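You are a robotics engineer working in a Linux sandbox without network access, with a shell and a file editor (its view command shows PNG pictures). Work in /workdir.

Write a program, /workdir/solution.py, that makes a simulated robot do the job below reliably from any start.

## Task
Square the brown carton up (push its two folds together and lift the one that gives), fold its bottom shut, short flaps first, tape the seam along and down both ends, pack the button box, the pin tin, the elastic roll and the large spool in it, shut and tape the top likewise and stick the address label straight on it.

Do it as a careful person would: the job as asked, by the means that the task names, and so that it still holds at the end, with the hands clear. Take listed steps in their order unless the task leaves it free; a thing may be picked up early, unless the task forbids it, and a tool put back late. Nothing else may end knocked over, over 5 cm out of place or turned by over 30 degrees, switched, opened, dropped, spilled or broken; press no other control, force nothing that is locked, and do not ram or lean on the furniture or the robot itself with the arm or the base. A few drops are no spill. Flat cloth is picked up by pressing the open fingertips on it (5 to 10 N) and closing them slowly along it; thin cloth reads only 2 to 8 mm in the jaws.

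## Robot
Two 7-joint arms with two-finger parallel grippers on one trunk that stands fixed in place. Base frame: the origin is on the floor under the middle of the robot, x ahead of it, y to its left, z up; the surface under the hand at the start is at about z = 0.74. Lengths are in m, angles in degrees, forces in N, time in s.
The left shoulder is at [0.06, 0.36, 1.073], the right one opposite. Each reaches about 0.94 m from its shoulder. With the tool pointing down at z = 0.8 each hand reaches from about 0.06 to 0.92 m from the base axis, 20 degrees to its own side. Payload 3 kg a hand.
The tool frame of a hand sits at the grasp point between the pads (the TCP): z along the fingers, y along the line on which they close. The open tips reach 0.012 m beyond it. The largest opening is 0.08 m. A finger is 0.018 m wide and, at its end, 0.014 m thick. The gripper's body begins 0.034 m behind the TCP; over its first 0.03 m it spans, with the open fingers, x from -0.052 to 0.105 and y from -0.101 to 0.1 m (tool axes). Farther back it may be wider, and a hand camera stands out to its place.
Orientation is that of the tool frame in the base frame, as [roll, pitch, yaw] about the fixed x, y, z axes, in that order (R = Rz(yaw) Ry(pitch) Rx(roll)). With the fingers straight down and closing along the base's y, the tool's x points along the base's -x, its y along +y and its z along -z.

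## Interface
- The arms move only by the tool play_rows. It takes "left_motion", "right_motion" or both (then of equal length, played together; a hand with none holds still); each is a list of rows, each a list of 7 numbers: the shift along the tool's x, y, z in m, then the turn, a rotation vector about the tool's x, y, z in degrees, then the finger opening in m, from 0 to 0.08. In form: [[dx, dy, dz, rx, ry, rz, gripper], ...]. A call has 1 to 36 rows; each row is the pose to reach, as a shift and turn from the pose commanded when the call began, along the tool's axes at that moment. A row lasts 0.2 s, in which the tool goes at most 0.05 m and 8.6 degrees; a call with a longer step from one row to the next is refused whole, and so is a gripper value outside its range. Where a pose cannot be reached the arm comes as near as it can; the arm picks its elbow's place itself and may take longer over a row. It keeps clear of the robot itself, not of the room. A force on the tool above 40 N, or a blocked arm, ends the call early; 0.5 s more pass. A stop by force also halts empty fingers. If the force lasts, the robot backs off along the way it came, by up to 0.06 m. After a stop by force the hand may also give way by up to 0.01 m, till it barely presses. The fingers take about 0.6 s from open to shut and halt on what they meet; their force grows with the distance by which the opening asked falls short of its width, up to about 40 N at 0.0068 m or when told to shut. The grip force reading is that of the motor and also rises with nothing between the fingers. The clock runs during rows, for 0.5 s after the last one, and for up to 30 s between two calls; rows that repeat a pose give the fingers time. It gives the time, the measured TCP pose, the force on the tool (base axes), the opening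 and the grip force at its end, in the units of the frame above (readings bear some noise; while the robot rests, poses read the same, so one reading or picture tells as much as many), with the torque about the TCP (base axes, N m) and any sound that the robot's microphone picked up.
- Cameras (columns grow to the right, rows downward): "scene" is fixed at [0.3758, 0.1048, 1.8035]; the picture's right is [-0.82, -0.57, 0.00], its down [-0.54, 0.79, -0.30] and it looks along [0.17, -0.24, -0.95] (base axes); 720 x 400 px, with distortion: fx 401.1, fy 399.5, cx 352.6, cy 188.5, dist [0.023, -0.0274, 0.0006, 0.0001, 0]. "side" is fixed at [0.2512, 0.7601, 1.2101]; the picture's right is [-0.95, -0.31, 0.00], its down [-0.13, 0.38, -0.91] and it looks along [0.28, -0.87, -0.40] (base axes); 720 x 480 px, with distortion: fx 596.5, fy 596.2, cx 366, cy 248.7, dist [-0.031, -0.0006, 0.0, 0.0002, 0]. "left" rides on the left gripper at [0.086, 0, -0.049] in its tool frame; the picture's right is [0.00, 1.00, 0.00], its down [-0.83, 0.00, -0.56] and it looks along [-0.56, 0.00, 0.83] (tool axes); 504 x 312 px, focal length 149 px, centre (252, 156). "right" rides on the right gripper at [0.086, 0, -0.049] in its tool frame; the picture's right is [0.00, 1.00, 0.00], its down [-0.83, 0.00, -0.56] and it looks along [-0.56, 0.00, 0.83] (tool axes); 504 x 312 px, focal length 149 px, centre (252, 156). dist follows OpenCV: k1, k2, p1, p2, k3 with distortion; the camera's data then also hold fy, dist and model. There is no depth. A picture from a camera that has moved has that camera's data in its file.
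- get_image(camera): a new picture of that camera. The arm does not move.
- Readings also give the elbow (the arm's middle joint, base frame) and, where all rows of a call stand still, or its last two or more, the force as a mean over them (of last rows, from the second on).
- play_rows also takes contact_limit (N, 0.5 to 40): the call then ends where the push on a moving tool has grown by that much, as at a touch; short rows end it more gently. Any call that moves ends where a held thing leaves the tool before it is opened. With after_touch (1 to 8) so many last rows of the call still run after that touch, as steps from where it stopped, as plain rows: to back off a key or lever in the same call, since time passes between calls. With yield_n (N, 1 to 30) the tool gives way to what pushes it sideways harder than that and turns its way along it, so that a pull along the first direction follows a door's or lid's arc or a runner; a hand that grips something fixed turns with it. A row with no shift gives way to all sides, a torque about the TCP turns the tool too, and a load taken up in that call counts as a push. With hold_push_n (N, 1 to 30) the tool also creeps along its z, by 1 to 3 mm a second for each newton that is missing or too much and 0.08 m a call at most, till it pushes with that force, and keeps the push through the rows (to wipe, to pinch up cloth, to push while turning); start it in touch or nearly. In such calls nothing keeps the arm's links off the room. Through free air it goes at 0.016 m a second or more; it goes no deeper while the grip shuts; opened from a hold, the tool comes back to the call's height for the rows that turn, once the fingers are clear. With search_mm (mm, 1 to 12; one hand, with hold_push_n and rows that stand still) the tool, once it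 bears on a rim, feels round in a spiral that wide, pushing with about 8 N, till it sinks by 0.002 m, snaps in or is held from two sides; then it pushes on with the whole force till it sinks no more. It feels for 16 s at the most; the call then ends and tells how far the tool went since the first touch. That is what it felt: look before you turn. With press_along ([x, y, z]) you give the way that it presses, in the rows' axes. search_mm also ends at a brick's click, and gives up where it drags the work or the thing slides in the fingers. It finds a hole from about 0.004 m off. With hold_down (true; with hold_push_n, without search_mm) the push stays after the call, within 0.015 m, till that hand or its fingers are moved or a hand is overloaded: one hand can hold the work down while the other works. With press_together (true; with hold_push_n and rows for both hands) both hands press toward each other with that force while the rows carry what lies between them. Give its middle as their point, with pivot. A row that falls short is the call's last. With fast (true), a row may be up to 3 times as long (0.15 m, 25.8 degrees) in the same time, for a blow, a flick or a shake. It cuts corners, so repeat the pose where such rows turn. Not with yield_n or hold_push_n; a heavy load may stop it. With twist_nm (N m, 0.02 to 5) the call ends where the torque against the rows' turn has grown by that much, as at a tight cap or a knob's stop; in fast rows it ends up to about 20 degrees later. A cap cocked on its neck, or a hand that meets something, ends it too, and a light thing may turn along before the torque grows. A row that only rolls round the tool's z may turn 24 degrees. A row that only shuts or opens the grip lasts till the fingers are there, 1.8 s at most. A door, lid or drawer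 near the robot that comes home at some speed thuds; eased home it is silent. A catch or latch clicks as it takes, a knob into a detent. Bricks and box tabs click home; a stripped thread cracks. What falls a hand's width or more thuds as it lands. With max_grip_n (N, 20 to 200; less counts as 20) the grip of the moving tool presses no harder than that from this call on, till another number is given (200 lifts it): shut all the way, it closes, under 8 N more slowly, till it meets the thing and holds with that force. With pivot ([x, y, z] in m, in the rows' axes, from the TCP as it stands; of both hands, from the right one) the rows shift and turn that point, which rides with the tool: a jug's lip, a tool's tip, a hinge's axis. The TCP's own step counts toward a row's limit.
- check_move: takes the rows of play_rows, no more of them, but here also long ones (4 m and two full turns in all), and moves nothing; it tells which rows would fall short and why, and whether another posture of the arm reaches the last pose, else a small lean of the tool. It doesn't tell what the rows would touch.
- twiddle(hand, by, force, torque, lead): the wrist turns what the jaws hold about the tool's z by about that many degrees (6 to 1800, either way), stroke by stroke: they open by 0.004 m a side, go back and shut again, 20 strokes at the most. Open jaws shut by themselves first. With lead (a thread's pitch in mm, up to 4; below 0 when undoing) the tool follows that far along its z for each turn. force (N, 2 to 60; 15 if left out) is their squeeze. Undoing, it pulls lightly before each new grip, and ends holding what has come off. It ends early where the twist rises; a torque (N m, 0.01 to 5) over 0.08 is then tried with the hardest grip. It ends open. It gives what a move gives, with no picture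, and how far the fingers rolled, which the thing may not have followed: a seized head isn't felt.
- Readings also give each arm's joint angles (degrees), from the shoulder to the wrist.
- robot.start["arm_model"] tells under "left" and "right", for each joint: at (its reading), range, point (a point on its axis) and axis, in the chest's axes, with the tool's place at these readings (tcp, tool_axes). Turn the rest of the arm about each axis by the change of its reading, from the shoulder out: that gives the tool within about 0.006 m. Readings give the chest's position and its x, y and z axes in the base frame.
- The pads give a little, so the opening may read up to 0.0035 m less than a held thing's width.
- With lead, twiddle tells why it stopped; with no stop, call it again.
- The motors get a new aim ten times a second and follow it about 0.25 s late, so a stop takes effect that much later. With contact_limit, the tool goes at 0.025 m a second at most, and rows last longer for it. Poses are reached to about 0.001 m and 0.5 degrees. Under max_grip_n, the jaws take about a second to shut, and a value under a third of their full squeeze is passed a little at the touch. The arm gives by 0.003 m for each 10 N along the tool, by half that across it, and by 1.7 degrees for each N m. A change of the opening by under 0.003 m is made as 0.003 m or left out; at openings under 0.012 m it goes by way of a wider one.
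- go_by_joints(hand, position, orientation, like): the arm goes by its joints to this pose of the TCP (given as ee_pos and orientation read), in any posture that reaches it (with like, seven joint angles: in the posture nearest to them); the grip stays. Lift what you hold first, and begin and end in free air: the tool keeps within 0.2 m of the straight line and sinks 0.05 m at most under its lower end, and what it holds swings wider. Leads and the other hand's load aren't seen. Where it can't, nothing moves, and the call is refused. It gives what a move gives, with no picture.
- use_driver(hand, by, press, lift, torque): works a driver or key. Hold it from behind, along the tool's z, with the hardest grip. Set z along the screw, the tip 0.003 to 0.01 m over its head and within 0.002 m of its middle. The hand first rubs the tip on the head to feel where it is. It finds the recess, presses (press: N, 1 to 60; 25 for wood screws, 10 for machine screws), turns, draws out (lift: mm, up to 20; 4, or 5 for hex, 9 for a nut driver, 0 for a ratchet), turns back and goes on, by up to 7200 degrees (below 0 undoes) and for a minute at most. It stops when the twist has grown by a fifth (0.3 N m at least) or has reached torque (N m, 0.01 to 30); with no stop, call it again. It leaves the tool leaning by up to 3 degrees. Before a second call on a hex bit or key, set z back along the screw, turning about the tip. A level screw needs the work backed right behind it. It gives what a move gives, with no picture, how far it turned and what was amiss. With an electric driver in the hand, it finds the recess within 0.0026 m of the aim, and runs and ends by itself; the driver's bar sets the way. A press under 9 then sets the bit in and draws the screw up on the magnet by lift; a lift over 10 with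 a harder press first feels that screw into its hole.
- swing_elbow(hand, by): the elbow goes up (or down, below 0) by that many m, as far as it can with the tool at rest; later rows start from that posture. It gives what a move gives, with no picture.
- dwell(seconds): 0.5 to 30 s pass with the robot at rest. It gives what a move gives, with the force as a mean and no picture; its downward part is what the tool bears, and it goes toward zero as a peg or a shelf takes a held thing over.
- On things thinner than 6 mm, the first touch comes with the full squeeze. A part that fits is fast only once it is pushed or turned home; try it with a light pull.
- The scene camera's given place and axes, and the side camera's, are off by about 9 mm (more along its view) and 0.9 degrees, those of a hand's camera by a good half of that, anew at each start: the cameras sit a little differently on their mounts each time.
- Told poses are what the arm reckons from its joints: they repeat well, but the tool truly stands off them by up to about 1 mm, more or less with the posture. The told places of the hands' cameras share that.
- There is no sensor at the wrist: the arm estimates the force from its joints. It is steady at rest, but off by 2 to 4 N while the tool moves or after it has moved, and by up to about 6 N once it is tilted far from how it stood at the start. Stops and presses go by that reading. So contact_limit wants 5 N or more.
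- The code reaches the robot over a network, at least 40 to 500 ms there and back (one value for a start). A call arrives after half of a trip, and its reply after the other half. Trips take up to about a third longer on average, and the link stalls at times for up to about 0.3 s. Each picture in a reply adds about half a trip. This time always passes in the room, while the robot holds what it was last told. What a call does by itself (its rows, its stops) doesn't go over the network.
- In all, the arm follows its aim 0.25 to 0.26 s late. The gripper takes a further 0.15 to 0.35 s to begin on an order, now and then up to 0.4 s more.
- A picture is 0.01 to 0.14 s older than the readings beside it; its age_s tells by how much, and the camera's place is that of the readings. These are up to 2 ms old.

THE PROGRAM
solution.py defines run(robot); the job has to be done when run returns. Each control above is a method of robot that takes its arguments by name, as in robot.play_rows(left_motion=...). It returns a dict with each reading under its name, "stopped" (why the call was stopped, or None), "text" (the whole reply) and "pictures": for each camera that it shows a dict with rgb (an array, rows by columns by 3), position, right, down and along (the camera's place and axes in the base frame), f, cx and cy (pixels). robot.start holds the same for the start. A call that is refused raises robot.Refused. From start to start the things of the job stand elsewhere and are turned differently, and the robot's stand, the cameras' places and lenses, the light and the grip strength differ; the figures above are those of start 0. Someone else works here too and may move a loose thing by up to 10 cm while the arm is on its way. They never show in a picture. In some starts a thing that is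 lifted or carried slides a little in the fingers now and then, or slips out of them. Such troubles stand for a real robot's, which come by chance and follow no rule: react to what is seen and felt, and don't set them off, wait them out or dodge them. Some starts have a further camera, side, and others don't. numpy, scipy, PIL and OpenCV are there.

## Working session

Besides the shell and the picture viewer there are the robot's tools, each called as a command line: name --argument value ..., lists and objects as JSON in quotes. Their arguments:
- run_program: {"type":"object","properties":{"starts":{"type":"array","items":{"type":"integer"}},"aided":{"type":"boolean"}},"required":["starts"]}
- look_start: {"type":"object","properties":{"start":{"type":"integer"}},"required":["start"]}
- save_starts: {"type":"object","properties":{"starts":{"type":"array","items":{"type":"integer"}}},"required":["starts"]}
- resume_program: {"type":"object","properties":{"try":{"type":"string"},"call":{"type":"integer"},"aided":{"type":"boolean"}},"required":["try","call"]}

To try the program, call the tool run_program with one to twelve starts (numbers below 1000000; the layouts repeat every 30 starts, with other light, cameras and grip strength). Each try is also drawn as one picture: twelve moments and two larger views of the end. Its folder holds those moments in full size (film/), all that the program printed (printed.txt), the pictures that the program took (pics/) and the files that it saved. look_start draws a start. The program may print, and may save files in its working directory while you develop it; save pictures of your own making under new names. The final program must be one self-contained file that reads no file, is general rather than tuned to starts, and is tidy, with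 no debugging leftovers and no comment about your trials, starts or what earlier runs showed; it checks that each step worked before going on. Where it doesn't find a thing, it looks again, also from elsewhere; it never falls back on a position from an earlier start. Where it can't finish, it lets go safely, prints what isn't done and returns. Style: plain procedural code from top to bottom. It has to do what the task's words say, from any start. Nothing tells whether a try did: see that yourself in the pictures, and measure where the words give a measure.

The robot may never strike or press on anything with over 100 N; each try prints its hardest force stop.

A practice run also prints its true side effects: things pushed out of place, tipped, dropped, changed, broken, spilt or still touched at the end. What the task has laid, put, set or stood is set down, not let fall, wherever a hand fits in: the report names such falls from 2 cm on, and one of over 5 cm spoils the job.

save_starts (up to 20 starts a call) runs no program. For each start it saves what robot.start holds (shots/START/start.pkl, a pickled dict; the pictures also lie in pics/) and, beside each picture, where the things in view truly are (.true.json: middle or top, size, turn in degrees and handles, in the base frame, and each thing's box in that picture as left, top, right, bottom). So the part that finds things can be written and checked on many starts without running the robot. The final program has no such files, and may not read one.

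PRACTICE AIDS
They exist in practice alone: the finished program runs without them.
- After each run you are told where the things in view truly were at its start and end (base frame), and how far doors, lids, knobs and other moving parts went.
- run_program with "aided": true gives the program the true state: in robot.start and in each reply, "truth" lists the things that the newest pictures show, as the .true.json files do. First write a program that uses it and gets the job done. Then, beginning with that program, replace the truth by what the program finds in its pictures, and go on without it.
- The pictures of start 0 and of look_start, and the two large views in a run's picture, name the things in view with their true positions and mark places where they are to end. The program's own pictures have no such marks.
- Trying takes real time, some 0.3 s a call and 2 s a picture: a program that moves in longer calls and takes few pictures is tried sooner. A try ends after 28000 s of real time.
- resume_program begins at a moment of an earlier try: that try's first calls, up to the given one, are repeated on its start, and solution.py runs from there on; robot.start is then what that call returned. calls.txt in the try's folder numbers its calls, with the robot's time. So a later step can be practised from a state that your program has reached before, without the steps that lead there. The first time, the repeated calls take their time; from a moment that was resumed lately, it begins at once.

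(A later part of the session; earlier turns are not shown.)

run_program --starts '[33,50,51,48,52,53,54,55]' --aided true

```text
start 33: the program ran to its end; ended at 896 s after 455 calls; force stops 0; side effects: np carton front top is still touched; np gun is still touched; button box was let fall 4 cm into its place; pin tin was let fall 3 cm into its place; picture: runs/096_start33/film.png
truly, at the start (base frame, m): brown carton middle [0.576, -0.046, 0.742], turned -81.0 degrees; button box middle [0.533, 0.181, 0.76], turned 63.0 degrees; brown carton inside top [0.532, -0.052, 0.813], turned -81.0 degrees; pin tin middle [0.586, 0.271, 0.758], turned 55.0 degrees; elastic roll middle [0.458, 0.226, 0.76], turned 60.0 degrees; large spool middle [0.51, 0.315, 0.776], turned 60.0 degrees; address label middle [0.735, 0.158, 0.815], turned -95.0 degrees; notions board middle [0.522, 0.248, 0.744], turned 60.0 degrees; brown carton back wall middle [0.597, -0.184, 0.751], turned to 178.0 degrees (shut 90.0, open 0.0); brown carton back top flap middle [0.682, -0.171, 0.751], turned to 0.0 degrees (shut 90.0, open 0.0); brown carton back bottom flap middle [0.512, -0.197, 0.751], turned to 0.0 degrees (shut 90.0, open 0.0); brown carton left wall middle [0.571, -0.016, 0.748], turned to 2.0 degrees (shut 90.0, open 0.0); brown carton left bottom flap middle [0.49, -0.028, 0.748], turned to 0.0 degrees (shut 90.0, open 0.0); brown carton front top flap middle [0.661, -0.032, 0.742], turned to 0.0 degrees (shut 90.0, open 0.0); brown carton left top flap middle [0.653, -0.003, 0.748], turned to 0.0 degrees (shut 90.0, open 0.0); brown carton front bottom flap middle [0.49, -0.059, 0.742], turned to 0.0 degrees (shut 90.0, open 0.0)
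truly, at the end (base frame, m): brown carton middle [0.445, -0.145, 0.792], turned -6.0 degrees; button box middle [0.504, -0.202, 0.759], turned 177.0 degrees; brown carton inside top [0.438, -0.216, 0.748], turned -6.0 degrees; pin tin middle [0.388, -0.203, 0.757], turned 175.0 degrees; elastic roll middle [0.438, -0.245, 0.756], turned 71.0 degrees; large spool middle [0.442, -0.192, 0.771], turned 55.0 degrees; address label middle [0.735, 0.158, 0.815], turned -95.0 degrees; red tape gun middle [0.498, -0.224, 0.961], turned 5.0 degrees; brown carton right top flap middle [0.505, -0.224, 0.839], turned to 89.6 degrees (shut 90.0, open 0.0); brown carton right wall middle [0.54, -0.227, 0.792], turned to 88.6 degrees (shut 90.0, open 0.0); brown carton front top flap middle [0.441, -0.18, 0.844], turned to 89.1 degrees (shut 90.0, open 0.0); brown carton back top flap middle [0.437, -0.252, 0.844], turned to 88.9 degrees (shut 90.0, open 0.0); brown carton left top flap middle [0.373, -0.209, 0.839], turned to 89.6 degrees (shut 90.0, open 0.0); brown carton front bottom flap middle [0.441, -0.18, 0.742], turned to 90.0 degrees (shut 90.0, open 0.0); brown carton back wall middle [0.433, -0.288, 0.792], turned to 91.4 degrees (shut 90.0, open 0.0); brown carton back bottom flap middle [0.437, -0.253, 0.742], turned to 90.0 degrees (shut 90.0, open 0.0)
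truly, parts that move: brown carton back wall turns from 90 (shut) to 0 (open) degrees: 178 at the start, 45 to 178 on the way, 91.4 at the end; brown carton back top flap turns from 90 (shut) to 0 (open) degrees: 0 at the start, -152.6 to 90.3 on the way, 88.9 at the end; brown carton back bottom flap turns from 90 (shut) to 0 (open) degrees: 0 at the start, -0.3 to 90.4 on the way, 90 at the end; brown carton left wall turns from 90 (shut) to 0 (open) degrees: 2 at the start, 2 to 135 on the way, 88.6 at the end; brown carton left bottom flap turns from 90 (shut) to 0 (open) degrees: 0 at the start, 0 to 149.9 on the way, 89.7 at the end; brown carton front top flap turns from 90 (shut) to 0 (open) degrees: 0 at the start, -150.9 to 90.3 on the way, 89.1 at the end; brown carton left top flap turns from 90 (shut) to 0 (open) degrees: 0 at the start, 0 to 147.6 on the way, 89.6 at the end; brown carton front bottom flap turns from 90 (shut) to 0 (open) degrees: 0 at the start, -0.3 to 90.4 on the way, 90 at the end
TROUBLE in taping its top call 453 : the tape does not cut ['<lambda>:1644', 'tape_shut:1573', 'g:39']
cps {1: 15, 2: 48, 3: 61, 4: 113, 5: 171, 6: 192, 7: 277, 8: 311, 9: 363} t=896

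start 50: the program ran to its end; ended at 938 s after 447 calls; force stops 0; side effects: np carton front top is still touched; np gun is still touched; button box was let fall 2 cm into its place; pin tin was let fall 2 cm into its place; elastic roll was let fall 4 cm into its place; picture: runs/096_start50/film.png
truly, at the start (base frame, m): brown carton middle [0.48, -0.15, 0.742], turned -90.0 degrees; button box middle [0.508, 0.111, 0.76], turned 168.0 degrees; brown carton inside top [0.435, -0.15, 0.813], turned -90.0 degrees; pin tin middle [0.408, 0.138, 0.758], turned 160.0 degrees; elastic roll middle [0.486, 0.026, 0.76], turned 165.0 degrees; large spool middle [0.386, 0.053, 0.776], turned 165.0 degrees; address label middle [0.619, 0.07, 0.815], turned -90.0 degrees; brown carton back top flap middle [0.566, -0.29, 0.751], turned to 0.0 degrees (shut 90.0, open 0.0); carton leaflet middle [0.85, -0.27, 0.873], turned -90.0 degrees; brown carton back wall middle [0.48, -0.29, 0.751], turned to 178.0 degrees (shut 90.0, open 0.0); grey cardigan middle [0.645, 0.309, 0.768], its own corners (two of the hem, then the upper outer ends) [[0.653, 0.383, 0.743], [0.715, 0.23, 0.743], [0.644, 0.254, 0.745], [0.588, 0.311, 0.742]], the middle of its top edge [0.703, 0.336, 0.742], 16% lying open; brown carton front top flap middle [0.566, -0.15, 0.742], turned to 0.0 degrees (shut 90.0, open 0.0); label feeder middle [0.645, 0.07, 0.777], turned -90.0 degrees; brown carton left top flap middle [0.562, -0.12, 0.748], turned to 0.0 degrees (shut 90.0, open 0.0); notions board middle [0.447, 0.082, 0.744], turned 165.0 degrees; red tape gun middle [0.51, -0.52, 0.769], turned 10.0 degrees
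truly, at the end (base frame, m): brown carton middle [0.399, -0.16, 0.792], turned 8.0 degrees; button box middle [0.464, -0.212, 0.759], turned -172.0 degrees; brown carton inside top [0.409, -0.231, 0.748], turned 8.0 degrees; pin tin middle [0.343, -0.231, 0.757], turned -172.0 degrees; elastic roll middle [0.41, -0.258, 0.756], turned 127.0 degrees; large spool middle [0.401, -0.211, 0.771], turned 173.0 degrees; address label middle [0.619, 0.07, 0.815], turned -90.0 degrees; red tape gun middle [0.46, -0.224, 0.96], turned 18.0 degrees; brown carton right top flap middle [0.475, -0.222, 0.839], turned to 89.6 degrees (shut 90.0, open 0.0); brown carton right wall middle [0.511, -0.217, 0.792], turned to 89.2 degrees (shut 90.0, open 0.0); brown carton front top flap middle [0.404, -0.195, 0.844], turned to 88.8 degrees (shut 90.0, open 0.0); brown carton back top flap middle [0.416, -0.267, 0.844], turned to 88.6 degrees (shut 90.0, open 0.0); brown carton left top flap middle [0.344, -0.24, 0.839], turned to 89.6 degrees (shut 90.0, open 0.0); brown carton front bottom flap middle [0.404, -0.196, 0.742], turned to 90.0 degrees (shut 90.0, open 0.0); brown carton back wall middle [0.421, -0.302, 0.792], turned to 90.8 degrees (shut 90.0, open 0.0); brown carton back bottom flap middle [0.416, -0.267, 0.742], turned to 90.0 degrees (shut 90.0, open 0.0)
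truly, parts that move: brown carton back top flap turns from 90 (shut) to 0 (open) degrees: 0 at the start, -154.9 to 90.3 on the way, 88.6 at the end; brown carton back wall turns from 90 (shut) to 0 (open) degrees: 178 at the start, 45.8 to 178 on the way, 90.8 at the end; brown carton front top flap turns from 90 (shut) to 0 (open) degrees: 0 at the start, -149.6 to 90.3 on the way, 88.8 at the end; brown carton left top flap turns from 90 (shut) to 0 (open) degrees: 0 at the start, 0 to 144.2 on the way, 89.6 at the end; brown carton back bottom flap turns from 90 (shut) to 0 (open) degrees: 0 at the start, -0.7 to 90.4 on the way, 90 at the end; brown carton front bottom flap turns from 90 (shut) to 0 (open) degrees: 0 at the start, -0.1 to 90.4 on the way, 90 at the end; brown carton left bottom flap turns from 90 (shut) to 0 (open) degrees: 0 at the start, 0 to 153.2 on the way, 89.7 at the end; brown carton left wall turns from 90 (shut) to 0 (open) degrees: 2 at the start, 2 to 134.2 on the way, 89.2 at the end
TROUBLE in taping its top call 445 : the tape does not cut ['<lambda>:1644', 'tape_shut:1573', 'g:39']
cps {1: 15, 2: 48, 3: 61, 4: 113, 5: 166, 6: 187, 7: 270, 8: 304, 9: 355} t=937

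start 51: the program ran to its end; ended at 1038 s after 457 calls; force stops 0; side effects: button box was let fall 4 cm into its place; pin tin was let fall 4 cm into its place; elastic roll was let fall 4 cm into its place; picture: runs/096_start51/film.png
truly, at the start (base frame, m): brown carton middle [0.609, -0.282, 0.742], turned -71.0 degrees; button box middle [0.496, 0.052, 0.76], turned -87.0 degrees; brown carton inside top [0.566, -0.296, 0.813], turned -71.0 degrees; pin tin middle [0.496, -0.052, 0.758], turned -95.0 degrees; elastic roll middle [0.584, 0.052, 0.76], turned -90.0 degrees; large spool middle [0.584, -0.052, 0.776], turned -90.0 degrees; address label middle [0.7, -0.041, 0.815], turned -78.0 degrees; brown carton back bottom flap middle [0.572, -0.442, 0.751], turned to 0.0 degrees (shut 90.0, open 0.0); brown carton front bottom flap middle [0.527, -0.31, 0.742], turned to 0.0 degrees (shut 90.0, open 0.0); brown carton left bottom flap middle [0.521, -0.28, 0.748], turned to 0.0 degrees (shut 90.0, open 0.0); notions board middle [0.54, 0.0, 0.744], turned -90.0 degrees; brown carton back wall middle [0.654, -0.414, 0.751], turned to 178.0 degrees (shut 90.0, open 0.0); brown carton left wall middle [0.599, -0.253, 0.748], turned to 2.0 degrees (shut 90.0, open 0.0); brown carton back top flap middle [0.736, -0.386, 0.751], turned to 0.0 degrees (shut 90.0, open 0.0); brown carton left top flap middle [0.677, -0.227, 0.748], turned to 0.0 degrees (shut 90.0, open 0.0); brown carton front top flap middle [0.69, -0.254, 0.742], turned to 0.0 degrees (shut 90.0, open 0.0)
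truly, at the end (base frame, m): brown carton middle [0.569, -0.203, 0.792], turned 9.0 degrees; button box middle [0.636, -0.253, 0.759], turned 7.0 degrees; brown carton inside top [0.58, -0.274, 0.748], turned 9.0 degrees; pin tin middle [0.52, -0.272, 0.757], turned -170.0 degrees; elastic roll middle [0.583, -0.298, 0.755], turned -86.0 degrees; large spool middle [0.571, -0.252, 0.771], turned -36.0 degrees; address label middle [0.587, -0.274, 0.845], turned -82.0 degrees; red tape gun middle [0.629, -0.649, 0.769], turned 5.0 degrees; notions board middle [0.54, 0.0, 0.744], turned -90.0 degrees; label feeder middle [0.726, -0.036, 0.777], turned -78.0 degrees; brown carton front top flap middle [0.574, -0.238, 0.843], turned to 90.3 degrees (shut 90.0, open 0.0); brown carton back top flap middle [0.588, -0.309, 0.843], turned to 90.2 degrees (shut 90.0, open 0.0); grey cardigan middle [0.745, 0.209, 0.768], its own corners (two of the hem, then the upper outer ends) [[0.753, 0.283, 0.743], [0.815, 0.13, 0.743], [0.744, 0.155, 0.745], [0.688, 0.211, 0.742]], the middle of its top edge [0.803, 0.237, 0.742], 16% lying open; brown carton back wall middle [0.593, -0.344, 0.792], turned to 91.2 degrees (shut 90.0, open 0.0); brown carton left top flap middle [0.515, -0.283, 0.839], turned to 90.0 degrees (shut 90.0, open 0.0); orange shorts middle [0.725, -0.844, 0.782], its own corners (two of the hem, then the upper outer ends) [[0.677, -0.817, 0.741], [0.712, -0.901, 0.741], [0.764, -0.869, 0.744], [0.762, -0.819, 0.741]], the middle of its top edge [0.799, -0.825, 0.742], 19% lying open
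truly, parts that move: brown carton back bottom flap turns from 90 (shut) to 0 (open) degrees: 0 at the start, 0 to 90.4 on the way, 90 at the end; brown carton front bottom flap turns from 90 (shut) to 0 (open) degrees: 0 at the start, 0 to 90.3 on the way, 90 at the end; brown carton left bottom flap turns from 90 (shut) to 0 (open) degrees: 0 at the start, 0 to 148.4 on the way, 89.7 at the end; brown carton back wall turns from 90 (shut) to 0 (open) degrees: 178 at the start, 45.2 to 178 on the way, 91.2 at the end; brown carton left wall turns from 90 (shut) to 0 (open) degrees: 2 at the start, 2 to 134.8 on the way, 88.8 at the end; brown carton back top flap turns from 90 (shut) to 0 (open) degrees: 0 at the start, -151.1 to 90.3 on the way, 90.2 at the end; brown carton left top flap turns from 90 (shut) to 0 (open) degrees: 0 at the start, 0 to 143.4 on the way, 90 at the end; brown carton front top flap turns from 90 (shut) to 0 (open) degrees: 0 at the start, -151.4 to 90.3 on the way, 90.3 at the end
cps {1: 15, 2: 48, 3: 61, 4: 112, 5: 168, 6: 189, 7: 282, 8: 316, 9: 367, 10: 425, 11: 457} t=1036

start 48: the program ran to its end; ended at 435 s after 208 calls; force stops 0; side effects: np carton back bottom is still touched; np carton front bottom is still touched; picture: runs/096_start48/film.png
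truly, at the start (base frame, m): brown carton middle [0.671, -0.06, 0.742], turned -85.0 degrees; button box middle [0.61, 0.268, 0.76], turned -176.0 degrees; brown carton inside top [0.627, -0.064, 0.813], turned -85.0 degrees; pin tin middle [0.506, 0.267, 0.758], turned 176.0 degrees; elastic roll middle [0.611, 0.181, 0.76], turned -179.0 degrees; large spool middle [0.507, 0.179, 0.776], turned -179.0 degrees; address label middle [0.804, 0.121, 0.815], turned -68.0 degrees; brown carton back wall middle [0.684, -0.199, 0.751], turned to 178.0 degrees (shut 90.0, open 0.0); brown carton back bottom flap middle [0.598, -0.207, 0.751], turned to 0.0 degrees (shut 90.0, open 0.0); notions board middle [0.559, 0.224, 0.744], turned -179.0 degrees; brown carton front bottom flap middle [0.585, -0.068, 0.742], turned to 0.0 degrees (shut 90.0, open 0.0); brown carton left wall middle [0.668, -0.03, 0.748], turned to 2.0 degrees (shut 90.0, open 0.0); brown carton left bottom flap middle [0.586, -0.037, 0.748], turned to 0.0 degrees (shut 90.0, open 0.0); brown carton back top flap middle [0.77, -0.191, 0.751], turned to 0.0 degrees (shut 90.0, open 0.0); brown carton front top flap middle [0.757, -0.052, 0.742], turned to 0.0 degrees (shut 90.0, open 0.0); brown carton left top flap middle [0.75, -0.022, 0.748], turned to 0.0 degrees (shut 90.0, open 0.0)
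truly, at the end (base frame, m): brown carton middle [0.599, -0.129, 0.861], turned 178.0 degrees; button box middle [0.61, 0.268, 0.76], turned -176.0 degrees; brown carton inside top [0.597, -0.201, 0.906], turned 178.0 degrees; pin tin middle [0.506, 0.267, 0.758], turned 176.0 degrees; elastic roll middle [0.611, 0.181, 0.76], turned -179.0 degrees; large spool middle [0.507, 0.179, 0.776], turned -179.0 degrees; address label middle [0.804, 0.121, 0.815], turned -68.0 degrees; brown carton right bottom flap middle [0.53, -0.199, 0.908], turned to 90.0 degrees (shut 90.0, open 0.0); brown carton front bottom flap middle [0.598, -0.165, 0.912], turned to 90.3 degrees (shut 90.0, open 0.0); brown carton right wall middle [0.495, -0.198, 0.861], turned to 89.5 degrees (shut 90.0, open 0.0); brown carton back bottom flap middle [0.595, -0.237, 0.912], turned to 90.3 degrees (shut 90.0, open 0.0); red tape gun middle [0.686, -0.483, 0.769], turned 23.0 degrees; brown carton back wall middle [0.594, -0.273, 0.861], turned to 90.5 degrees (shut 90.0, open 0.0); brown carton left bottom flap middle [0.663, -0.203, 0.908], turned to 90.0 degrees (shut 90.0, open 0.0); brown carton left wall middle [0.698, -0.205, 0.861], turned to 89.5 degrees (shut 90.0, open 0.0); brown carton front top flap middle [0.599, -0.129, 0.775], turned to 0.0 degrees (shut 90.0, open 0.0)
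truly, parts that move: brown carton back wall turns from 90 (shut) to 0 (open) degrees: 178 at the start, 45.3 to 178 on the way, 90.5 at the end; brown carton back bottom flap turns from 90 (shut) to 0 (open) degrees: 0 at the start, -0.6 to 90.4 on the way, 90.3 at the end; brown carton front bottom flap turns from 90 (shut) to 0 (open) degrees: 0 at the start, 0 to 90.3 on the way, 90.3 at the end; brown carton left wall turns from 90 (shut) to 0 (open) degrees: 2 at the start, 2 to 134.7 on the way, 89.5 at the end; brown carton left bottom flap turns from 90 (shut) to 0 (open) degrees: 0 at the start, 0 to 147 on the way, 90 at the end; brown carton back top flap turns from 90 (shut) to 0 (open) degrees: 0 at the start, 0 to 2.2 on the way, 2.2 at the end; brown carton front top flap turns from 90 (shut) to 0 (open) degrees: 0 at the start, 0 to 1.3 on the way, 0 at the end; brown carton left top flap turns from 90 (shut) to 0 (open) degrees: 0 at the start, 0 to 0 on the way, 0 at the end
TROUBLE in taping its bottom call 206 : the tape gun keeps slipping ['<lambda>:1639', 'tape_shut:1570', 'bring_gun:1204']
cps {1: 15, 2: 48, 3: 61, 4: 111} t=434

start 52: the program ran to its end; ended at 285 s after 133 calls; force stops 0; side effects: np carton back bottom is still touched; np carton front bottom is still touched; picture: runs/096_start52/film.png
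truly, at the start (base frame, m): brown carton middle [0.544, -0.264, 0.742], turned -103.0 degrees; button box middle [0.446, 0.052, 0.76], turned -87.0 degrees; brown carton inside top [0.501, -0.254, 0.813], turned -103.0 degrees; pin tin middle [0.446, -0.052, 0.758], turned -95.0 degrees; elastic roll middle [0.534, 0.052, 0.76], turned -90.0 degrees; large spool middle [0.534, -0.052, 0.776], turned -90.0 degrees; address label middle [0.701, 0.019, 0.815], turned -118.0 degrees; notions board middle [0.49, 0.0, 0.744], turned -90.0 degrees; grey cardigan middle [0.695, 0.209, 0.768], its own corners (two of the hem, then the upper outer ends) [[0.703, 0.283, 0.743], [0.765, 0.13, 0.743], [0.694, 0.155, 0.745], [0.638, 0.211, 0.742]], the middle of its top edge [0.753, 0.237, 0.742], 16% lying open; brown carton back wall middle [0.513, -0.401, 0.751], turned to 178.0 degrees (shut 90.0, open 0.0); brown carton back top flap middle [0.597, -0.42, 0.751], turned to 0.0 degrees (shut 90.0, open 0.0); brown carton right wall middle [0.507, -0.43, 0.744], turned to 2.0 degrees (shut 90.0, open 0.0); brown carton right top flap middle [0.587, -0.448, 0.744], turned to -0.0 degrees (shut 90.0, open 0.0); label feeder middle [0.724, 0.006, 0.777], turned -118.0 degrees; brown carton back bottom flap middle [0.429, -0.381, 0.751], turned to 0.0 degrees (shut 90.0, open 0.0); brown carton right bottom flap middle [0.426, -0.412, 0.744], turned to -0.0 degrees (shut 90.0, open 0.0)
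truly, at the end (base frame, m): brown carton middle [0.544, -0.178, 0.861], turned -170.0 degrees; button box middle [0.446, 0.052, 0.76], turned -87.0 degrees; brown carton inside top [0.557, -0.249, 0.906], turned -170.0 degrees; pin tin middle [0.486, -0.03, 0.758], turned -87.0 degrees; elastic roll middle [0.534, 0.052, 0.76], turned -90.0 degrees; large spool middle [0.534, -0.052, 0.776], turned -90.0 degrees; address label middle [0.701, 0.019, 0.815], turned -118.0 degrees; brown carton right bottom flap middle [0.491, -0.261, 0.908], turned to 89.5 degrees (shut 90.0, open 0.0); brown carton back bottom flap middle [0.561, -0.285, 0.914], turned to 86.8 degrees (shut 90.0, open 0.0); brown carton front bottom flap middle [0.55, -0.213, 0.914], turned to 87.3 degrees (shut 90.0, open 0.0); brown carton right wall middle [0.455, -0.267, 0.861], turned to 89.1 degrees (shut 90.0, open 0.0); brown carton back wall middle [0.567, -0.32, 0.861], turned to 90.9 degrees (shut 90.0, open 0.0); brown carton left bottom flap middle [0.621, -0.237, 0.908], turned to 89.5 degrees (shut 90.0, open 0.0); brown carton right top flap middle [0.455, -0.267, 0.779], turned to -0.0 degrees (shut 90.0, open 0.0); brown carton left wall middle [0.656, -0.232, 0.861], turned to 89.1 degrees (shut 90.0, open 0.0); red tape gun middle [0.486, -0.382, 0.789], turned 16.0 degrees
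truly, parts that move: brown carton back wall turns from 90 (shut) to 0 (open) degrees: 178 at the start, 45.9 to 178 on the way, 90.9 at the end; brown carton back top flap turns from 90 (shut) to 0 (open) degrees: 0 at the start, -0.3 to 7.4 on the way, 7.4 at the end; brown carton right wall turns from 90 (shut) to 0 (open) degrees: 2 at the start, 2 to 134.1 on the way, 89.1 at the end; brown carton right top flap turns from 90 (shut) to 0 (open) degrees: -0 at the start, -0 to -0 on the way, -0 at the end; brown carton back bottom flap turns from 90 (shut) to 0 (open) degrees: 0 at the start, -0.1 to 90.4 on the way, 86.8 at the end; brown carton right bottom flap turns from 90 (shut) to 0 (open) degrees: -0 at the start, -0 to 148.3 on the way, 89.5 at the end; brown carton front bottom flap turns from 90 (shut) to 0 (open) degrees: 0 at the start, -0.2 to 90.3 on the way, 87.3 at the end; brown carton left bottom flap turns from 90 (shut) to 0 (open) degrees: 0 at the start, 0 to 145.7 on the way, 89.5 at the end
TROUBLE in taping its bottom call 131 : the tape gun is not to be seen ['<lambda>:1639', 'tape_shut:1570', 'bring_gun:1203']
cps {1: 15, 2: 48, 3: 61, 4: 112} t=282

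start 53: the program ran to its end; ended at 905 s after 444 calls; force stops 0; side effects: button box was let fall 3 cm into its place; pin tin was let fall 3 cm into its place; elastic roll was let fall 4 cm into its place; picture: runs/096_start53/film.png
truly, at the start (base frame, m): brown carton middle [0.53, -0.2, 0.742], turned -90.0 degrees; button box middle [0.446, 0.102, 0.76], turned -87.0 degrees; brown carton inside top [0.485, -0.2, 0.813], turned -90.0 degrees; pin tin middle [0.446, -0.002, 0.758], turned -95.0 degrees; elastic roll middle [0.534, 0.102, 0.76], turned -90.0 degrees; large spool middle [0.534, -0.002, 0.776], turned -90.0 degrees; address label middle [0.669, 0.02, 0.815], turned -90.0 degrees; label feeder middle [0.695, 0.02, 0.777], turned -90.0 degrees; grey cardigan middle [0.695, 0.259, 0.768], its own corners (two of the hem, then the upper outer ends) [[0.703, 0.333, 0.743], [0.765, 0.18, 0.743], [0.694, 0.205, 0.745], [0.638, 0.261, 0.742]], the middle of its top edge [0.753, 0.287, 0.742], 16% lying open; brown carton back bottom flap middle [0.444, -0.34, 0.751], turned to 0.0 degrees (shut 90.0, open 0.0); brown carton back wall middle [0.53, -0.34, 0.751], turned to 178.0 degrees (shut 90.0, open 0.0); brown carton front bottom flap middle [0.444, -0.2, 0.742], turned to 0.0 degrees (shut 90.0, open 0.0); brown carton left bottom flap middle [0.448, -0.17, 0.748], turned to 0.0 degrees (shut 90.0, open 0.0); brown carton left wall middle [0.53, -0.17, 0.748], turned to 2.0 degrees (shut 90.0, open 0.0); brown carton back top flap middle [0.616, -0.34, 0.751], turned to 0.0 degrees (shut 90.0, open 0.0); brown carton front top flap middle [0.616, -0.2, 0.742], turned to 0.0 degrees (shut 90.0, open 0.0)
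truly, at the end (base frame, m): brown carton middle [0.552, -0.134, 0.792], turned 10.0 degrees; button box middle [0.622, -0.18, 0.759], turned 11.0 degrees; brown carton inside top [0.565, -0.205, 0.748], turned 10.0 degrees; pin tin middle [0.508, -0.203, 0.757], turned -173.0 degrees; elastic roll middle [0.57, -0.229, 0.755], turned -87.0 degrees; large spool middle [0.56, -0.177, 0.771], turned -80.0 degrees; address label middle [0.566, -0.205, 0.845], turned -80.0 degrees; red tape gun middle [0.562, -0.57, 0.769], turned 10.0 degrees; notions board middle [0.49, 0.05, 0.744], turned -90.0 degrees; label feeder middle [0.695, 0.02, 0.777], turned -90.0 degrees; grey cardigan middle [0.695, 0.259, 0.768], its own corners (two of the hem, then the upper outer ends) [[0.703, 0.333, 0.743], [0.765, 0.18, 0.743], [0.694, 0.205, 0.745], [0.638, 0.261, 0.742]], the middle of its top edge [0.753, 0.287, 0.742], 16% lying open; brown carton front top flap middle [0.559, -0.17, 0.843], turned to 90.3 degrees (shut 90.0, open 0.0); brown carton back top flap middle [0.572, -0.241, 0.843], turned to 90.3 degrees (shut 90.0, open 0.0); brown carton back wall middle [0.578, -0.276, 0.792], turned to 90.4 degrees (shut 90.0, open 0.0); brown carton left top flap middle [0.5, -0.217, 0.839], turned to 89.9 degrees (shut 90.0, open 0.0); orange shorts middle [0.675, -0.794, 0.782], its own corners (two of the hem, then the upper outer ends) [[0.627, -0.767, 0.741], [0.662, -0.851, 0.741], [0.713, -0.819, 0.744], [0.712, -0.769, 0.741]], the middle of its top edge [0.749, -0.775, 0.742], 19% lying open
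truly, parts that move: brown carton back bottom flap turns from 90 (shut) to 0 (open) degrees: 0 at the start, -0.4 to 90.4 on the way, 90 at the end; brown carton back wall turns from 90 (shut) to 0 (open) degrees: 178 at the start, 45.5 to 178 on the way, 90.4 at the end; brown carton front bottom flap turns from 90 (shut) to 0 (open) degrees: 0 at the start, -0.1 to 90.4 on the way, 90 at the end; brown carton left bottom flap turns from 90 (shut) to 0 (open) degrees: 0 at the start, 0 to 150.9 on the way, 89.7 at the end; brown carton left wall turns from 90 (shut) to 0 (open) degrees: 2 at the start, 2 to 134.5 on the way, 89.6 at the end; brown carton back top flap turns from 90 (shut) to 0 (open) degrees: 0 at the start, -156.3 to 90.4 on the way, 90.3 at the end; brown carton front top flap turns from 90 (shut) to 0 (open) degrees: 0 at the start, -147 to 90.3 on the way, 90.3 at the end; brown carton left top flap turns from 90 (shut) to 0 (open) degrees: 0 at the start, 0 to 145.5 on the way, 89.9 at the end
cps {1: 15, 2: 48, 3: 61, 4: 114, 5: 172, 6: 193, 7: 276, 8: 310, 9: 360, 10: 412, 11: 444} t=905

start 54: the program ran to its end; ended at 1032 s after 486 calls; force stops 0; side effects: button box was let fall 3 cm into its place; pin tin was let fall 2 cm into its place; elastic roll was let fall 3 cm into its place; picture: runs/096_start54/film.png
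truly, at the start (base frame, m): brown carton middle [0.631, -0.192, 0.742], turned -68.0 degrees; button box middle [0.677, 0.172, 0.76], turned 166.0 degrees; brown carton inside top [0.59, -0.209, 0.813], turned -68.0 degrees; pin tin middle [0.578, 0.202, 0.758], turned 158.0 degrees; elastic roll middle [0.652, 0.088, 0.76], turned 163.0 degrees; large spool middle [0.552, 0.118, 0.776], turned 163.0 degrees; address label middle [0.798, 0.079, 0.815], turned -101.0 degrees; brown carton left bottom flap middle [0.544, -0.195, 0.748], turned to 0.0 degrees (shut 90.0, open 0.0); brown carton front bottom flap middle [0.551, -0.224, 0.742], turned to 0.0 degrees (shut 90.0, open 0.0); brown carton back bottom flap middle [0.604, -0.354, 0.751], turned to 0.0 degrees (shut 90.0, open 0.0); brown carton left wall middle [0.62, -0.164, 0.748], turned to 2.0 degrees (shut 90.0, open 0.0); brown carton back wall middle [0.684, -0.322, 0.751], turned to 178.0 degrees (shut 90.0, open 0.0); notions board middle [0.615, 0.145, 0.744], turned 163.0 degrees; grey cardigan middle [0.845, 0.259, 0.768], its own corners (two of the hem, then the upper outer ends) [[0.853, 0.333, 0.743], [0.915, 0.18, 0.743], [0.844, 0.205, 0.745], [0.788, 0.261, 0.742]], the middle of its top edge [0.903, 0.287, 0.742], 16% lying open; brown carton left top flap middle [0.696, -0.133, 0.748], turned to 0.0 degrees (shut 90.0, open 0.0); brown carton front top flap middle [0.711, -0.16, 0.742], turned to 0.0 degrees (shut 90.0, open 0.0)
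truly, at the end (base frame, m): brown carton middle [0.633, -0.134, 0.792], turned -8.0 degrees; button box middle [0.683, -0.204, 0.759], turned 173.0 degrees; brown carton inside top [0.624, -0.206, 0.748], turned -8.0 degrees; pin tin middle [0.563, -0.186, 0.757], turned 171.0 degrees; elastic roll middle [0.618, -0.23, 0.755], turned 107.0 degrees; large spool middle [0.622, -0.181, 0.771], turned 157.0 degrees; address label middle [0.626, -0.205, 0.845], turned -97.0 degrees; notions board middle [0.615, 0.145, 0.744], turned 163.0 degrees; red tape gun middle [0.712, -0.62, 0.769], turned 9.0 degrees; brown carton back top flap middle [0.62, -0.242, 0.843], turned to 90.2 degrees (shut 90.0, open 0.0); brown carton front top flap middle [0.628, -0.17, 0.843], turned to 90.3 degrees (shut 90.0, open 0.0); brown carton back wall middle [0.615, -0.277, 0.792], turned to 90.5 degrees (shut 90.0, open 0.0); label feeder middle [0.824, 0.074, 0.777], turned -101.0 degrees; brown carton left top flap middle [0.558, -0.197, 0.839], turned to 89.9 degrees (shut 90.0, open 0.0); brown carton right top flap middle [0.69, -0.215, 0.839], turned to 89.9 degrees (shut 90.0, open 0.0); grey cardigan middle [0.845, 0.259, 0.768], its own corners (two of the hem, then the upper outer ends) [[0.853, 0.333, 0.743], [0.915, 0.18, 0.743], [0.844, 0.205, 0.745], [0.788, 0.261, 0.742]], the middle of its top edge [0.903, 0.287, 0.742], 16% lying open
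truly, parts that move: brown carton left bottom flap turns from 90 (shut) to 0 (open) degrees: 0 at the start, 0 to 149.2 on the way, 89.7 at the end; brown carton front bottom flap turns from 90 (shut) to 0 (open) degrees: 0 at the start, 0 to 90.4 on the way, 90 at the end; brown carton back bottom flap turns from 90 (shut) to 0 (open) degrees: 0 at the start, -0.1 to 90.4 on the way, 90 at the end; brown carton left wall turns from 90 (shut) to 0 (open) degrees: 2 at the start, 2 to 135 on the way, 89.5 at the end; brown carton back wall turns from 90 (shut) to 0 (open) degrees: 178 at the start, 45 to 178 on the way, 90.5 at the end; brown carton left top flap turns from 90 (shut) to 0 (open) degrees: 0 at the start, 0 to 145.2 on the way, 89.9 at the end; brown carton front top flap turns from 90 (shut) to 0 (open) degrees: 0 at the start, -151.7 to 90.3 on the way, 90.3 at the end; brown carton back top flap turns from 90 (shut) to 0 (open) degrees: 0 at the start, -152.2 to 90.4 on the way, 90.2 at the end
cps {1: 15, 2: 64, 3: 77, 4: 127, 5: 182, 6: 203, 7: 316, 8: 351, 9: 401, 10: 454, 11: 486} t=1032

start 55: the program ran to its end; ended at 951 s after 467 calls; force stops 0; side effects: button box was let fall 4 cm into its place; pin tin was let fall 4 cm into its place; elastic roll was let fall 3 cm into its place; picture: runs/096_start55/film.png
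truly, at the start (base frame, m): brown carton middle [0.628, -0.257, 0.742], turned -66.0 degrees; button box middle [0.596, 0.052, 0.76], turned -87.0 degrees; brown carton inside top [0.588, -0.275, 0.813], turned -66.0 degrees; pin tin middle [0.596, -0.052, 0.758], turned -95.0 degrees; elastic roll middle [0.684, 0.052, 0.76], turned -90.0 degrees; large spool middle [0.684, -0.052, 0.776], turned -90.0 degrees; address label middle [0.832, -0.007, 0.815], turned -86.0 degrees; grey cardigan middle [0.845, 0.209, 0.768], its own corners (two of the hem, then the upper outer ends) [[0.853, 0.283, 0.743], [0.915, 0.13, 0.743], [0.844, 0.154, 0.745], [0.788, 0.211, 0.742]], the middle of its top edge [0.903, 0.236, 0.742], 16% lying open; notions board middle [0.64, 0.0, 0.744], turned -90.0 degrees; brown carton front bottom flap middle [0.55, -0.292, 0.742], turned to 0.0 degrees (shut 90.0, open 0.0); brown carton left bottom flap middle [0.541, -0.263, 0.748], turned to 0.0 degrees (shut 90.0, open 0.0); brown carton back bottom flap middle [0.607, -0.42, 0.751], turned to 0.0 degrees (shut 90.0, open 0.0); label feeder middle [0.858, -0.005, 0.777], turned -86.0 degrees; brown carton right bottom flap middle [0.623, -0.445, 0.744], turned to -0.0 degrees (shut 90.0, open 0.0); brown carton left wall middle [0.616, -0.229, 0.748], turned to 2.0 degrees (shut 90.0, open 0.0); brown carton back wall middle [0.686, -0.384, 0.751], turned to 178.0 degrees (shut 90.0, open 0.0)
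truly, at the end (base frame, m): brown carton middle [0.632, -0.185, 0.792], turned -8.0 degrees; button box middle [0.68, -0.275, 0.759], turned 172.0 degrees; brown carton inside top [0.622, -0.256, 0.748], turned -8.0 degrees; pin tin middle [0.563, -0.263, 0.757], turned 174.0 degrees; elastic roll middle [0.624, -0.231, 0.755], turned -50.0 degrees; large spool middle [0.616, -0.285, 0.771], turned -97.0 degrees; address label middle [0.63, -0.258, 0.845], turned -96.0 degrees; red tape gun middle [0.679, -0.668, 0.769], turned 12.0 degrees; notions board middle [0.64, 0.0, 0.744], turned -90.0 degrees; brown carton back top flap middle [0.619, -0.293, 0.843], turned to 90.2 degrees (shut 90.0, open 0.0); brown carton front top flap middle [0.627, -0.221, 0.843], turned to 90.3 degrees (shut 90.0, open 0.0); brown carton back wall middle [0.614, -0.328, 0.792], turned to 91.0 degrees (shut 90.0, open 0.0); brown carton left top flap middle [0.558, -0.247, 0.839], turned to 90.0 degrees (shut 90.0, open 0.0); brown carton right top flap middle [0.688, -0.267, 0.839], turned to 90.0 degrees (shut 90.0, open 0.0); brown carton left wall middle [0.522, -0.242, 0.792], turned to 89.0 degrees (shut 90.0, open 0.0); grey cardigan middle [0.845, 0.209, 0.768], its own corners (two of the hem, then the upper outer ends) [[0.853, 0.283, 0.743], [0.915, 0.13, 0.743], [0.844, 0.154, 0.745], [0.788, 0.211, 0.742]], the middle of its top edge [0.903, 0.236, 0.742], 16% lying open
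truly, parts that move: brown carton front bottom flap turns from 90 (shut) to 0 (open) degrees: 0 at the start, -0.1 to 90.4 on the way, 90 at the end; brown carton left bottom flap turns from 90 (shut) to 0 (open) degrees: 0 at the start, 0 to 147.9 on the way, 89.7 at the end; brown carton back bottom flap turns from 90 (shut) to 0 (open) degrees: 0 at the start, -0.4 to 90.4 on the way, 90 at the end; brown carton right bottom flap turns from 90 (shut) to 0 (open) degrees: -0 at the start, -0 to 151.6 on the way, 89.7 at the end; brown carton left wall turns from 90 (shut) to 0 (open) degrees: 2 at the start, 2 to 134.9 on the way, 89 at the end; brown carton back wall turns from 90 (shut) to 0 (open) degrees: 178 at the start, 45.1 to 178 on the way, 91 at the end; brown carton back top flap turns from 90 (shut) to 0 (open) degrees: 0 at the start, -152.4 to 90.3 on the way, 90.2 at the end; brown carton left top flap turns from 90 (shut) to 0 (open) degrees: 0 at the start, 0 to 145.7 on the way, 90 at the end
cps {1: 18, 2: 64, 3: 77, 4: 129, 5: 190, 6: 211, 7: 297, 8: 331, 9: 382, 10: 435, 11: 467} t=950
```

```bash
cd /workdir; cat w/lg.py; python w/lg.py 096.33 412 455 | cut -c1-200; echo; grep -n "VAL gun_seat\|sits_alike" runs/096_start*/log.txt | cut -c1-100 | sed 's/runs.096_start//; s/.log.txt//' | tr '\n' ';'
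```

```text
"""lg.py run_start a b [keep]: compact log between two calls"""
import re,sys
f,a,b=sys.argv[1].replace('.','_start'),int(sys.argv[2]),int(sys.argv[3]);keep=sys.argv[4] if len(sys.argv)>4 else ''
on=False;lastC=None
for l in open(f'/workdir/runs/{f}/log.txt'):
    m=re.match(r'#(\d+) ',l)
    if m: on=a<=int(m[1])<=b
    if not on: continue
    l=l.rstrip()
    if 'j' not in keep: l=re.sub(r' j\[[^]]*\]','',l)
    if 'e' not in keep: l=re.sub(r' e1\.\d+','',l)
    if 'f' not in keep: l=re.sub(r' [BWT][a-z]=-?\d+','',l)
    if 'FIT' in l and 'v' not in keep: continue
    l=re.sub(r'\(the readings are from after the stop\); |; the commanded pose[^C~|]*|stopped in | the commanded pose is now the measured one|, approached as far as the arm can| \(1 is at the shoulder\)| by as much as was asked','',l)
    c=re.search(r' C\[[^]]*\] \S+',l)
    if c:
        if c[0]==lastC: l=l.replace(c[0],'')
        lastC=c[0]
    l=re.sub(r'\[ +','[',l);l=re.sub(r' +\]',']',l);l=re.sub(r'(?<![\d.])0\.(\d)',r'.\1',l);l=re.sub(r' t=\d+','',l) if 't' not in keep else l
    print(' '.join(l.split())[:260])
#412 roll:1233 R[.795 -.187 .978] F[2 3 -4] w21.9 C[.557,-.143,.792] 5/90 ~gun[.792,-.191,.936]/-173/90
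#413 tape_seam:1260 R[.714 -.195 1.04] F[1 2 -4] w21.9 ~gun[.732,-.197,1.002]/-149/90
#414 roll:1233 R[.707 -.196 1.038] F[1 3 -4] w21.9 ~gun[.725,-.198,1.001]/-94/90
#415 roll:1236 R[.707 -.196 1.038] F[1 3 -4] w21.9
#416 roll:1236 R[.707 -.196 1.036] F[1 3 -4] w21.9 ~gun[.725,-.198,.998]/-95/90
#417 roll:1236 R[.707 -.196 1.036] F[1 3 -4] w21.9
#418 roll:1236 R[.707 -.196 1.035] F[1 3 -3] w21.9
#419 roll:1236 R[.707 -.196 1.034] F[1 3 -3] w21.9
#420 roll:1236 R[.707 -.196 1.033] F[1 3 -3] w21.9
#421 roll:1236 R[.707 -.196 1.031] F[1 3 -2] w21.9 ~gun[.725,-.198,.993]/-97/90
#422 roll:1236 R[.707 -.196 1.031] F[1 3 -2] w21.9
#423 roll:1236 R[.707 -.196 1.029] F[1 3 -2] w21.9 ~gun[.725,-.198,.991]/-98/90
#424 roll:1236 R[.707 -.196 1.029] F[0 3 -2] w21.9
#425 tape_seam:1263 R[.592 -.208 1.032] F[3 4 -3] w21.9 !! heard: rip C[.483,-.151,.792] 4/90 ~box[.55,-.198,.759]/-174/0 ~gun[.617,-.209,.998]/4/90 ~roll[.491,-.25,.755]/79/0 ~spool[.486,-.198,.771]/
#426 tape_seam:1265 L[.576 -.156 .879] F[-2 3 -3] w59.5 C[.481,-.152,.792] 4/90 ~roll[.489,-.251,.755]/79/0 ~spool[.484,-.198,.771]/64/0 ~tin[.432,-.218,.757]/-176/0
#427 tape_seam:1268 L[.576 -.156 .861] F[-4 2 -3] w59.5
#428 tape_seam:1268 L[.576 -.156 .86] F[-3 1 -2] w59.5
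#429 tape_seam:1268 L[.576 -.156 .86] F[-3 1 2] w59.5
#430 tape_seam:1268 L[.577 -.156 .859] F[-3 2 6] w59.5
#431 tape_seam:1271 R[.352 -.233 .978] F[2 4 2] w23.2 !! heard: rip C[.446,-.146,.792] -5/90 ~box[.506,-.202,.759]/177/0 ~gun[.395,-.232,.973]/6/90 ~roll[.44,-.245,.755]/71/0 ~spool[.443,-.192,.771]/5
#432 tape_seam:1272 R[.286 -.24 .888] F[0 3 7] w23.1 !! heard: rip, rip ~gun[.327,-.239,.906]/6/90
#433 roll:1233 R[.297 -.239 .897] F[-1 3 4] w23.2 !! heard: rip ~gun[.338,-.238,.913]/6/90
#434 roll:1236 R[.298 -.239 .897] F[-1 3 5] w23.2
#435 roll:1236 R[.299 -.239 .897] F[0 4 5] w23.2 ~gun[.341,-.237,.913]/6/90
#436 roll:1236 R[.301 -.239 .897] F[0 3 5] w23.2 ~gun[.343,-.238,.913]/6/90
#437 roll:1236 R[.302 -.238 .896] F[-1 3 6] w23.2
#438 roll:1236 R[.304 -.238 .896] F[0 3 6] w23.2 ~gun[.346,-.237,.913]/6/90
#439 roll:1236 R[.306 -.238 .896] F[-1 3 5] w23.2
#440 roll:1236 R[.307 -.238 .897] F[-1 3 5] w23.2 ~gun[.349,-.237,.913]/6/90
#441 roll:1236 R[.308 -.238 .897] F[-1 3 5] w23.2
#442 roll:1236 R[.311 -.238 .897] F[0 3 5] w23.2 !! heard: rip ~gun[.352,-.237,.913]/6/90
#443 roll:1236 R[.312 -.238 .897] F[0 3 5] w23.2
#444 roll:1233 R[.312 -.237 .884] F[0 2 8] w24.4 ~gun[.353,-.237,.903]/6/90
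#445 roll:1233 R[.312 -.237 .871] F[-1 2 8] w26.0 ~gun[.352,-.237,.893]/6/90
#446 roll:1233 R[.311 -.237 .862] F[-3 2 23] w26.6 ~gun[.35,-.236,.886]/6/89
#447 cut:1246 R[.391 -.229 .957] F[6 5 8] w30.7 !! heard: rip C[.446,-.15,.792] -2/90 ~box[.51,-.204,.759]/-179/0 ~gun[.439,-.228,.956]/6/90 ~roll[.447,-.25,.755]/75/0 ~spool[.447,-.198,.771]/60/0 ~ti
#448 cut:1249 R[.393 -.23 .957] F[7 5 6] w30.7 ~gun[.441,-.229,.956]/5/90
#449 cut:1249 R[.394 -.23 .957] F[7 4 5] w30.7
#450 cut:1246 R[.407 -.228 .965] F[5 3 7] w30.7 ~gun[.455,-.227,.959]/5/90
#451 cut:1246 R[.422 -.227 .97] F[5 2 4] w30.9 !! heard: rip C[.445,-.145,.792] -6/90 ~box[.504,-.202,.759]/177/0 ~gun[.469,-.226,.96]/5/90 ~roll[.439,-.245,.756]/71/0 ~spool[.442,-.192,.771]/55/0 ~ti
#452 cut:1246 R[.437 -.225 .976] F[6 4 4] w30.9 ~gun[.483,-.225,.961]/5/90
#453 cut:1246 R[.453 -.224 .98] F[6 2 6] w30.7 ~gun[.497,-.224,.961]/5/90

33:119:   VAL gun_seat (114, 47, 0.76);33:124:   VAL gun_seat (117, 46, 0.24);33:125:   VAL sits_alike True;33:368:   VAL gun_seat (112, 48, 0.76);33:373:   VAL gun_seat (80, 4, 0.39);33:374:   VAL sits_alike False;33:388:   VAL gun_seat (113, 48, 0.83);33:393:   VAL gun_seat (115, 48, 0.15);33:394:   VAL sits_alike True;48:117:   VAL gun_seat (116, 50, 1.0);48:122:   VAL gun_seat (201, 42, 0.59);48:123:   VAL sits_alike False;48:137:   VAL gun_seat (116, 51, 0.93);48:142:   VAL gun_seat (210, 44, 0.68);48:143:   VAL sits_alike False;48:157:   VAL gun_seat (120, 51, 0.85);48:162:   VAL gun_seat (216, 61, 0.43);48:163:   VAL sits_alike False;48:177:   VAL gun_seat (116, 50, 0.92);48:182:   VAL gun_seat (196, 58, 0.42);48:183:   VAL sits_alike False;48:197:   VAL gun_seat (120, 51, 1.03);48:202:   VAL gun_seat (198, 45, 0.67);48:203:   VAL sits_alike False;50:119:   VAL gun_seat (94, 37,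 0.64);50:124:   VAL gun_seat (98, 36, 0.34);50:125:   VAL sits_alike True;50:360:   VAL gun_seat (95, 37, 0.69);50:365:   VAL gun_seat (74, 29, 0.11);50:366:   VAL sits_alike False;50:380:   VAL gun_seat (95, 37, 0.63);50:385:   VAL gun_seat (101, 35, 0.23);50:386:   VAL sits_alike True;51:118:   VAL gun_seat (125, 52, 0.57);51:123:   VAL gun_seat (131, 51, 0.43);51:124:   VAL sits_alike True;51:371:   VAL gun_seat (124, 51, 0.57);51:376:   VAL gun_seat (129, 50, 0.21);51:377:   VAL sits_alike True;52:118:   VAL gun_seat (131, 57, 0.29);53:120:   VAL gun_seat (106, 40, 0.38);53:125:   VAL gun_seat (110, 39, 0.21);53:126:   VAL sits_alike True;53:365:   VAL gun_seat (109, 42, 0.4);53:370:   VAL gun_seat (113, 40, 0.15);53:371:   VAL sits_alike True;54:145:   VAL gun_seat (104, 41, 0.46);54:150:   VAL gun_seat (106, 40, 0.42);54:151:   VAL sits_alike True;54:416:   VAL gun_seat (102, 40, 0.56);54:421:   VAL gun_seat (106, 39, 0.44);54:422:   VAL sits_alike True;55:133:   VAL gun_seat (100, 36, 0.62);55:138:   VAL gun_seat (104, 34, 0.42);55:139:   VAL sits_alike True;55:385:   VAL gun_seat (103, 38, 0.61);55:390:   VAL gun_seat (107, 36, 0.4);55:391:   VAL sits_alike True;
```

```bash
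cd /workdir; python w/lg.py 096.52 112 133 | cut -c1-220; ls runs/096_start52 | tail -30 | tr '\n' ' '
```

```text
#113 reach:233 R[.531 -.644 .925] F[3 -1 2] w79.3 C[.546,-.185,.861] -171/90
#114 close_in:901 R[.531 -.645 .926] F[2 -1 2] w79.3
#116 close_in:901 R[.533 -.647 .835] F[1 0 0] w79.3
#118 take_gun:1170 R[.534 -.647 .811] F[3 -1 0] w50.4
#119 take_gun:1171 R[.534 -.648 .765] F[1 1 0] w50.4
#120 take_gun:1172 R[.534 -.648 .766] F[2 1 0] w22.1
VAL gun_seat (131, 57, .29)
#122 take_gun:1177 R[.534 -.648 .785] F[2 -1 -5] w22.1 ~gun[.572,-.634,.788]/-6/0
#123 take_gun:1178 R[.533 -.648 .865] F[2 -1 -5] w22.1 ~gun[.571,-.633,.868]/-6/0
#124 bring_gun:1196 R[.486 -.481 1.046] F[1 -3 2] w.0 !! heard: thud | row 13 (right hand): the held thing left the toolC[.544,-.178,.861] -170/90 ~gun[.486,-.382,.789]/16/90
#125 look_around:871 R[.486 -.482 1.046] F[1 -3 2] w79.3 C[.544,-.178,.861] -170/90
#126 look_around:873 R[.442 -.634 1.06] F[0 0 1] w79.3
#128 look_around:873 R[.511 -.774 1.061] F[1 -1 0] w79.3
#130 look_around:873 R[.482 -.515 1.059] F[1 0 1] w79.3
p089_l_see_carton.png p090_r_see_carton.pkl p090_r_see_carton.png p100_l_see_carton.pkl p100_l_see_carton.png p101_r_see_carton.pkl p101_r_see_carton.png p111_l_hold_shut.pkl p111_l_hold_shut.png p112_r_hold_shut.pkl p112_r_hold_shut.png p115_r_still_there.pkl p115_r_still_there.png p117_r_still_there.pkl p117_r_still_there.png p121_r_gun_seat.pkl p121_r_gun_seat.png p127_r_look_around.pkl p127_r_look_around.png p129_r_look_around.pkl p129_r_look_around.png p131_r_look_around.pkl p131_r_look_around.png p132_l_trouble.pkl p132_l_trouble.png p133_r_trouble.pkl p133_r_trouble.png pics printed.txt solution.py 
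```

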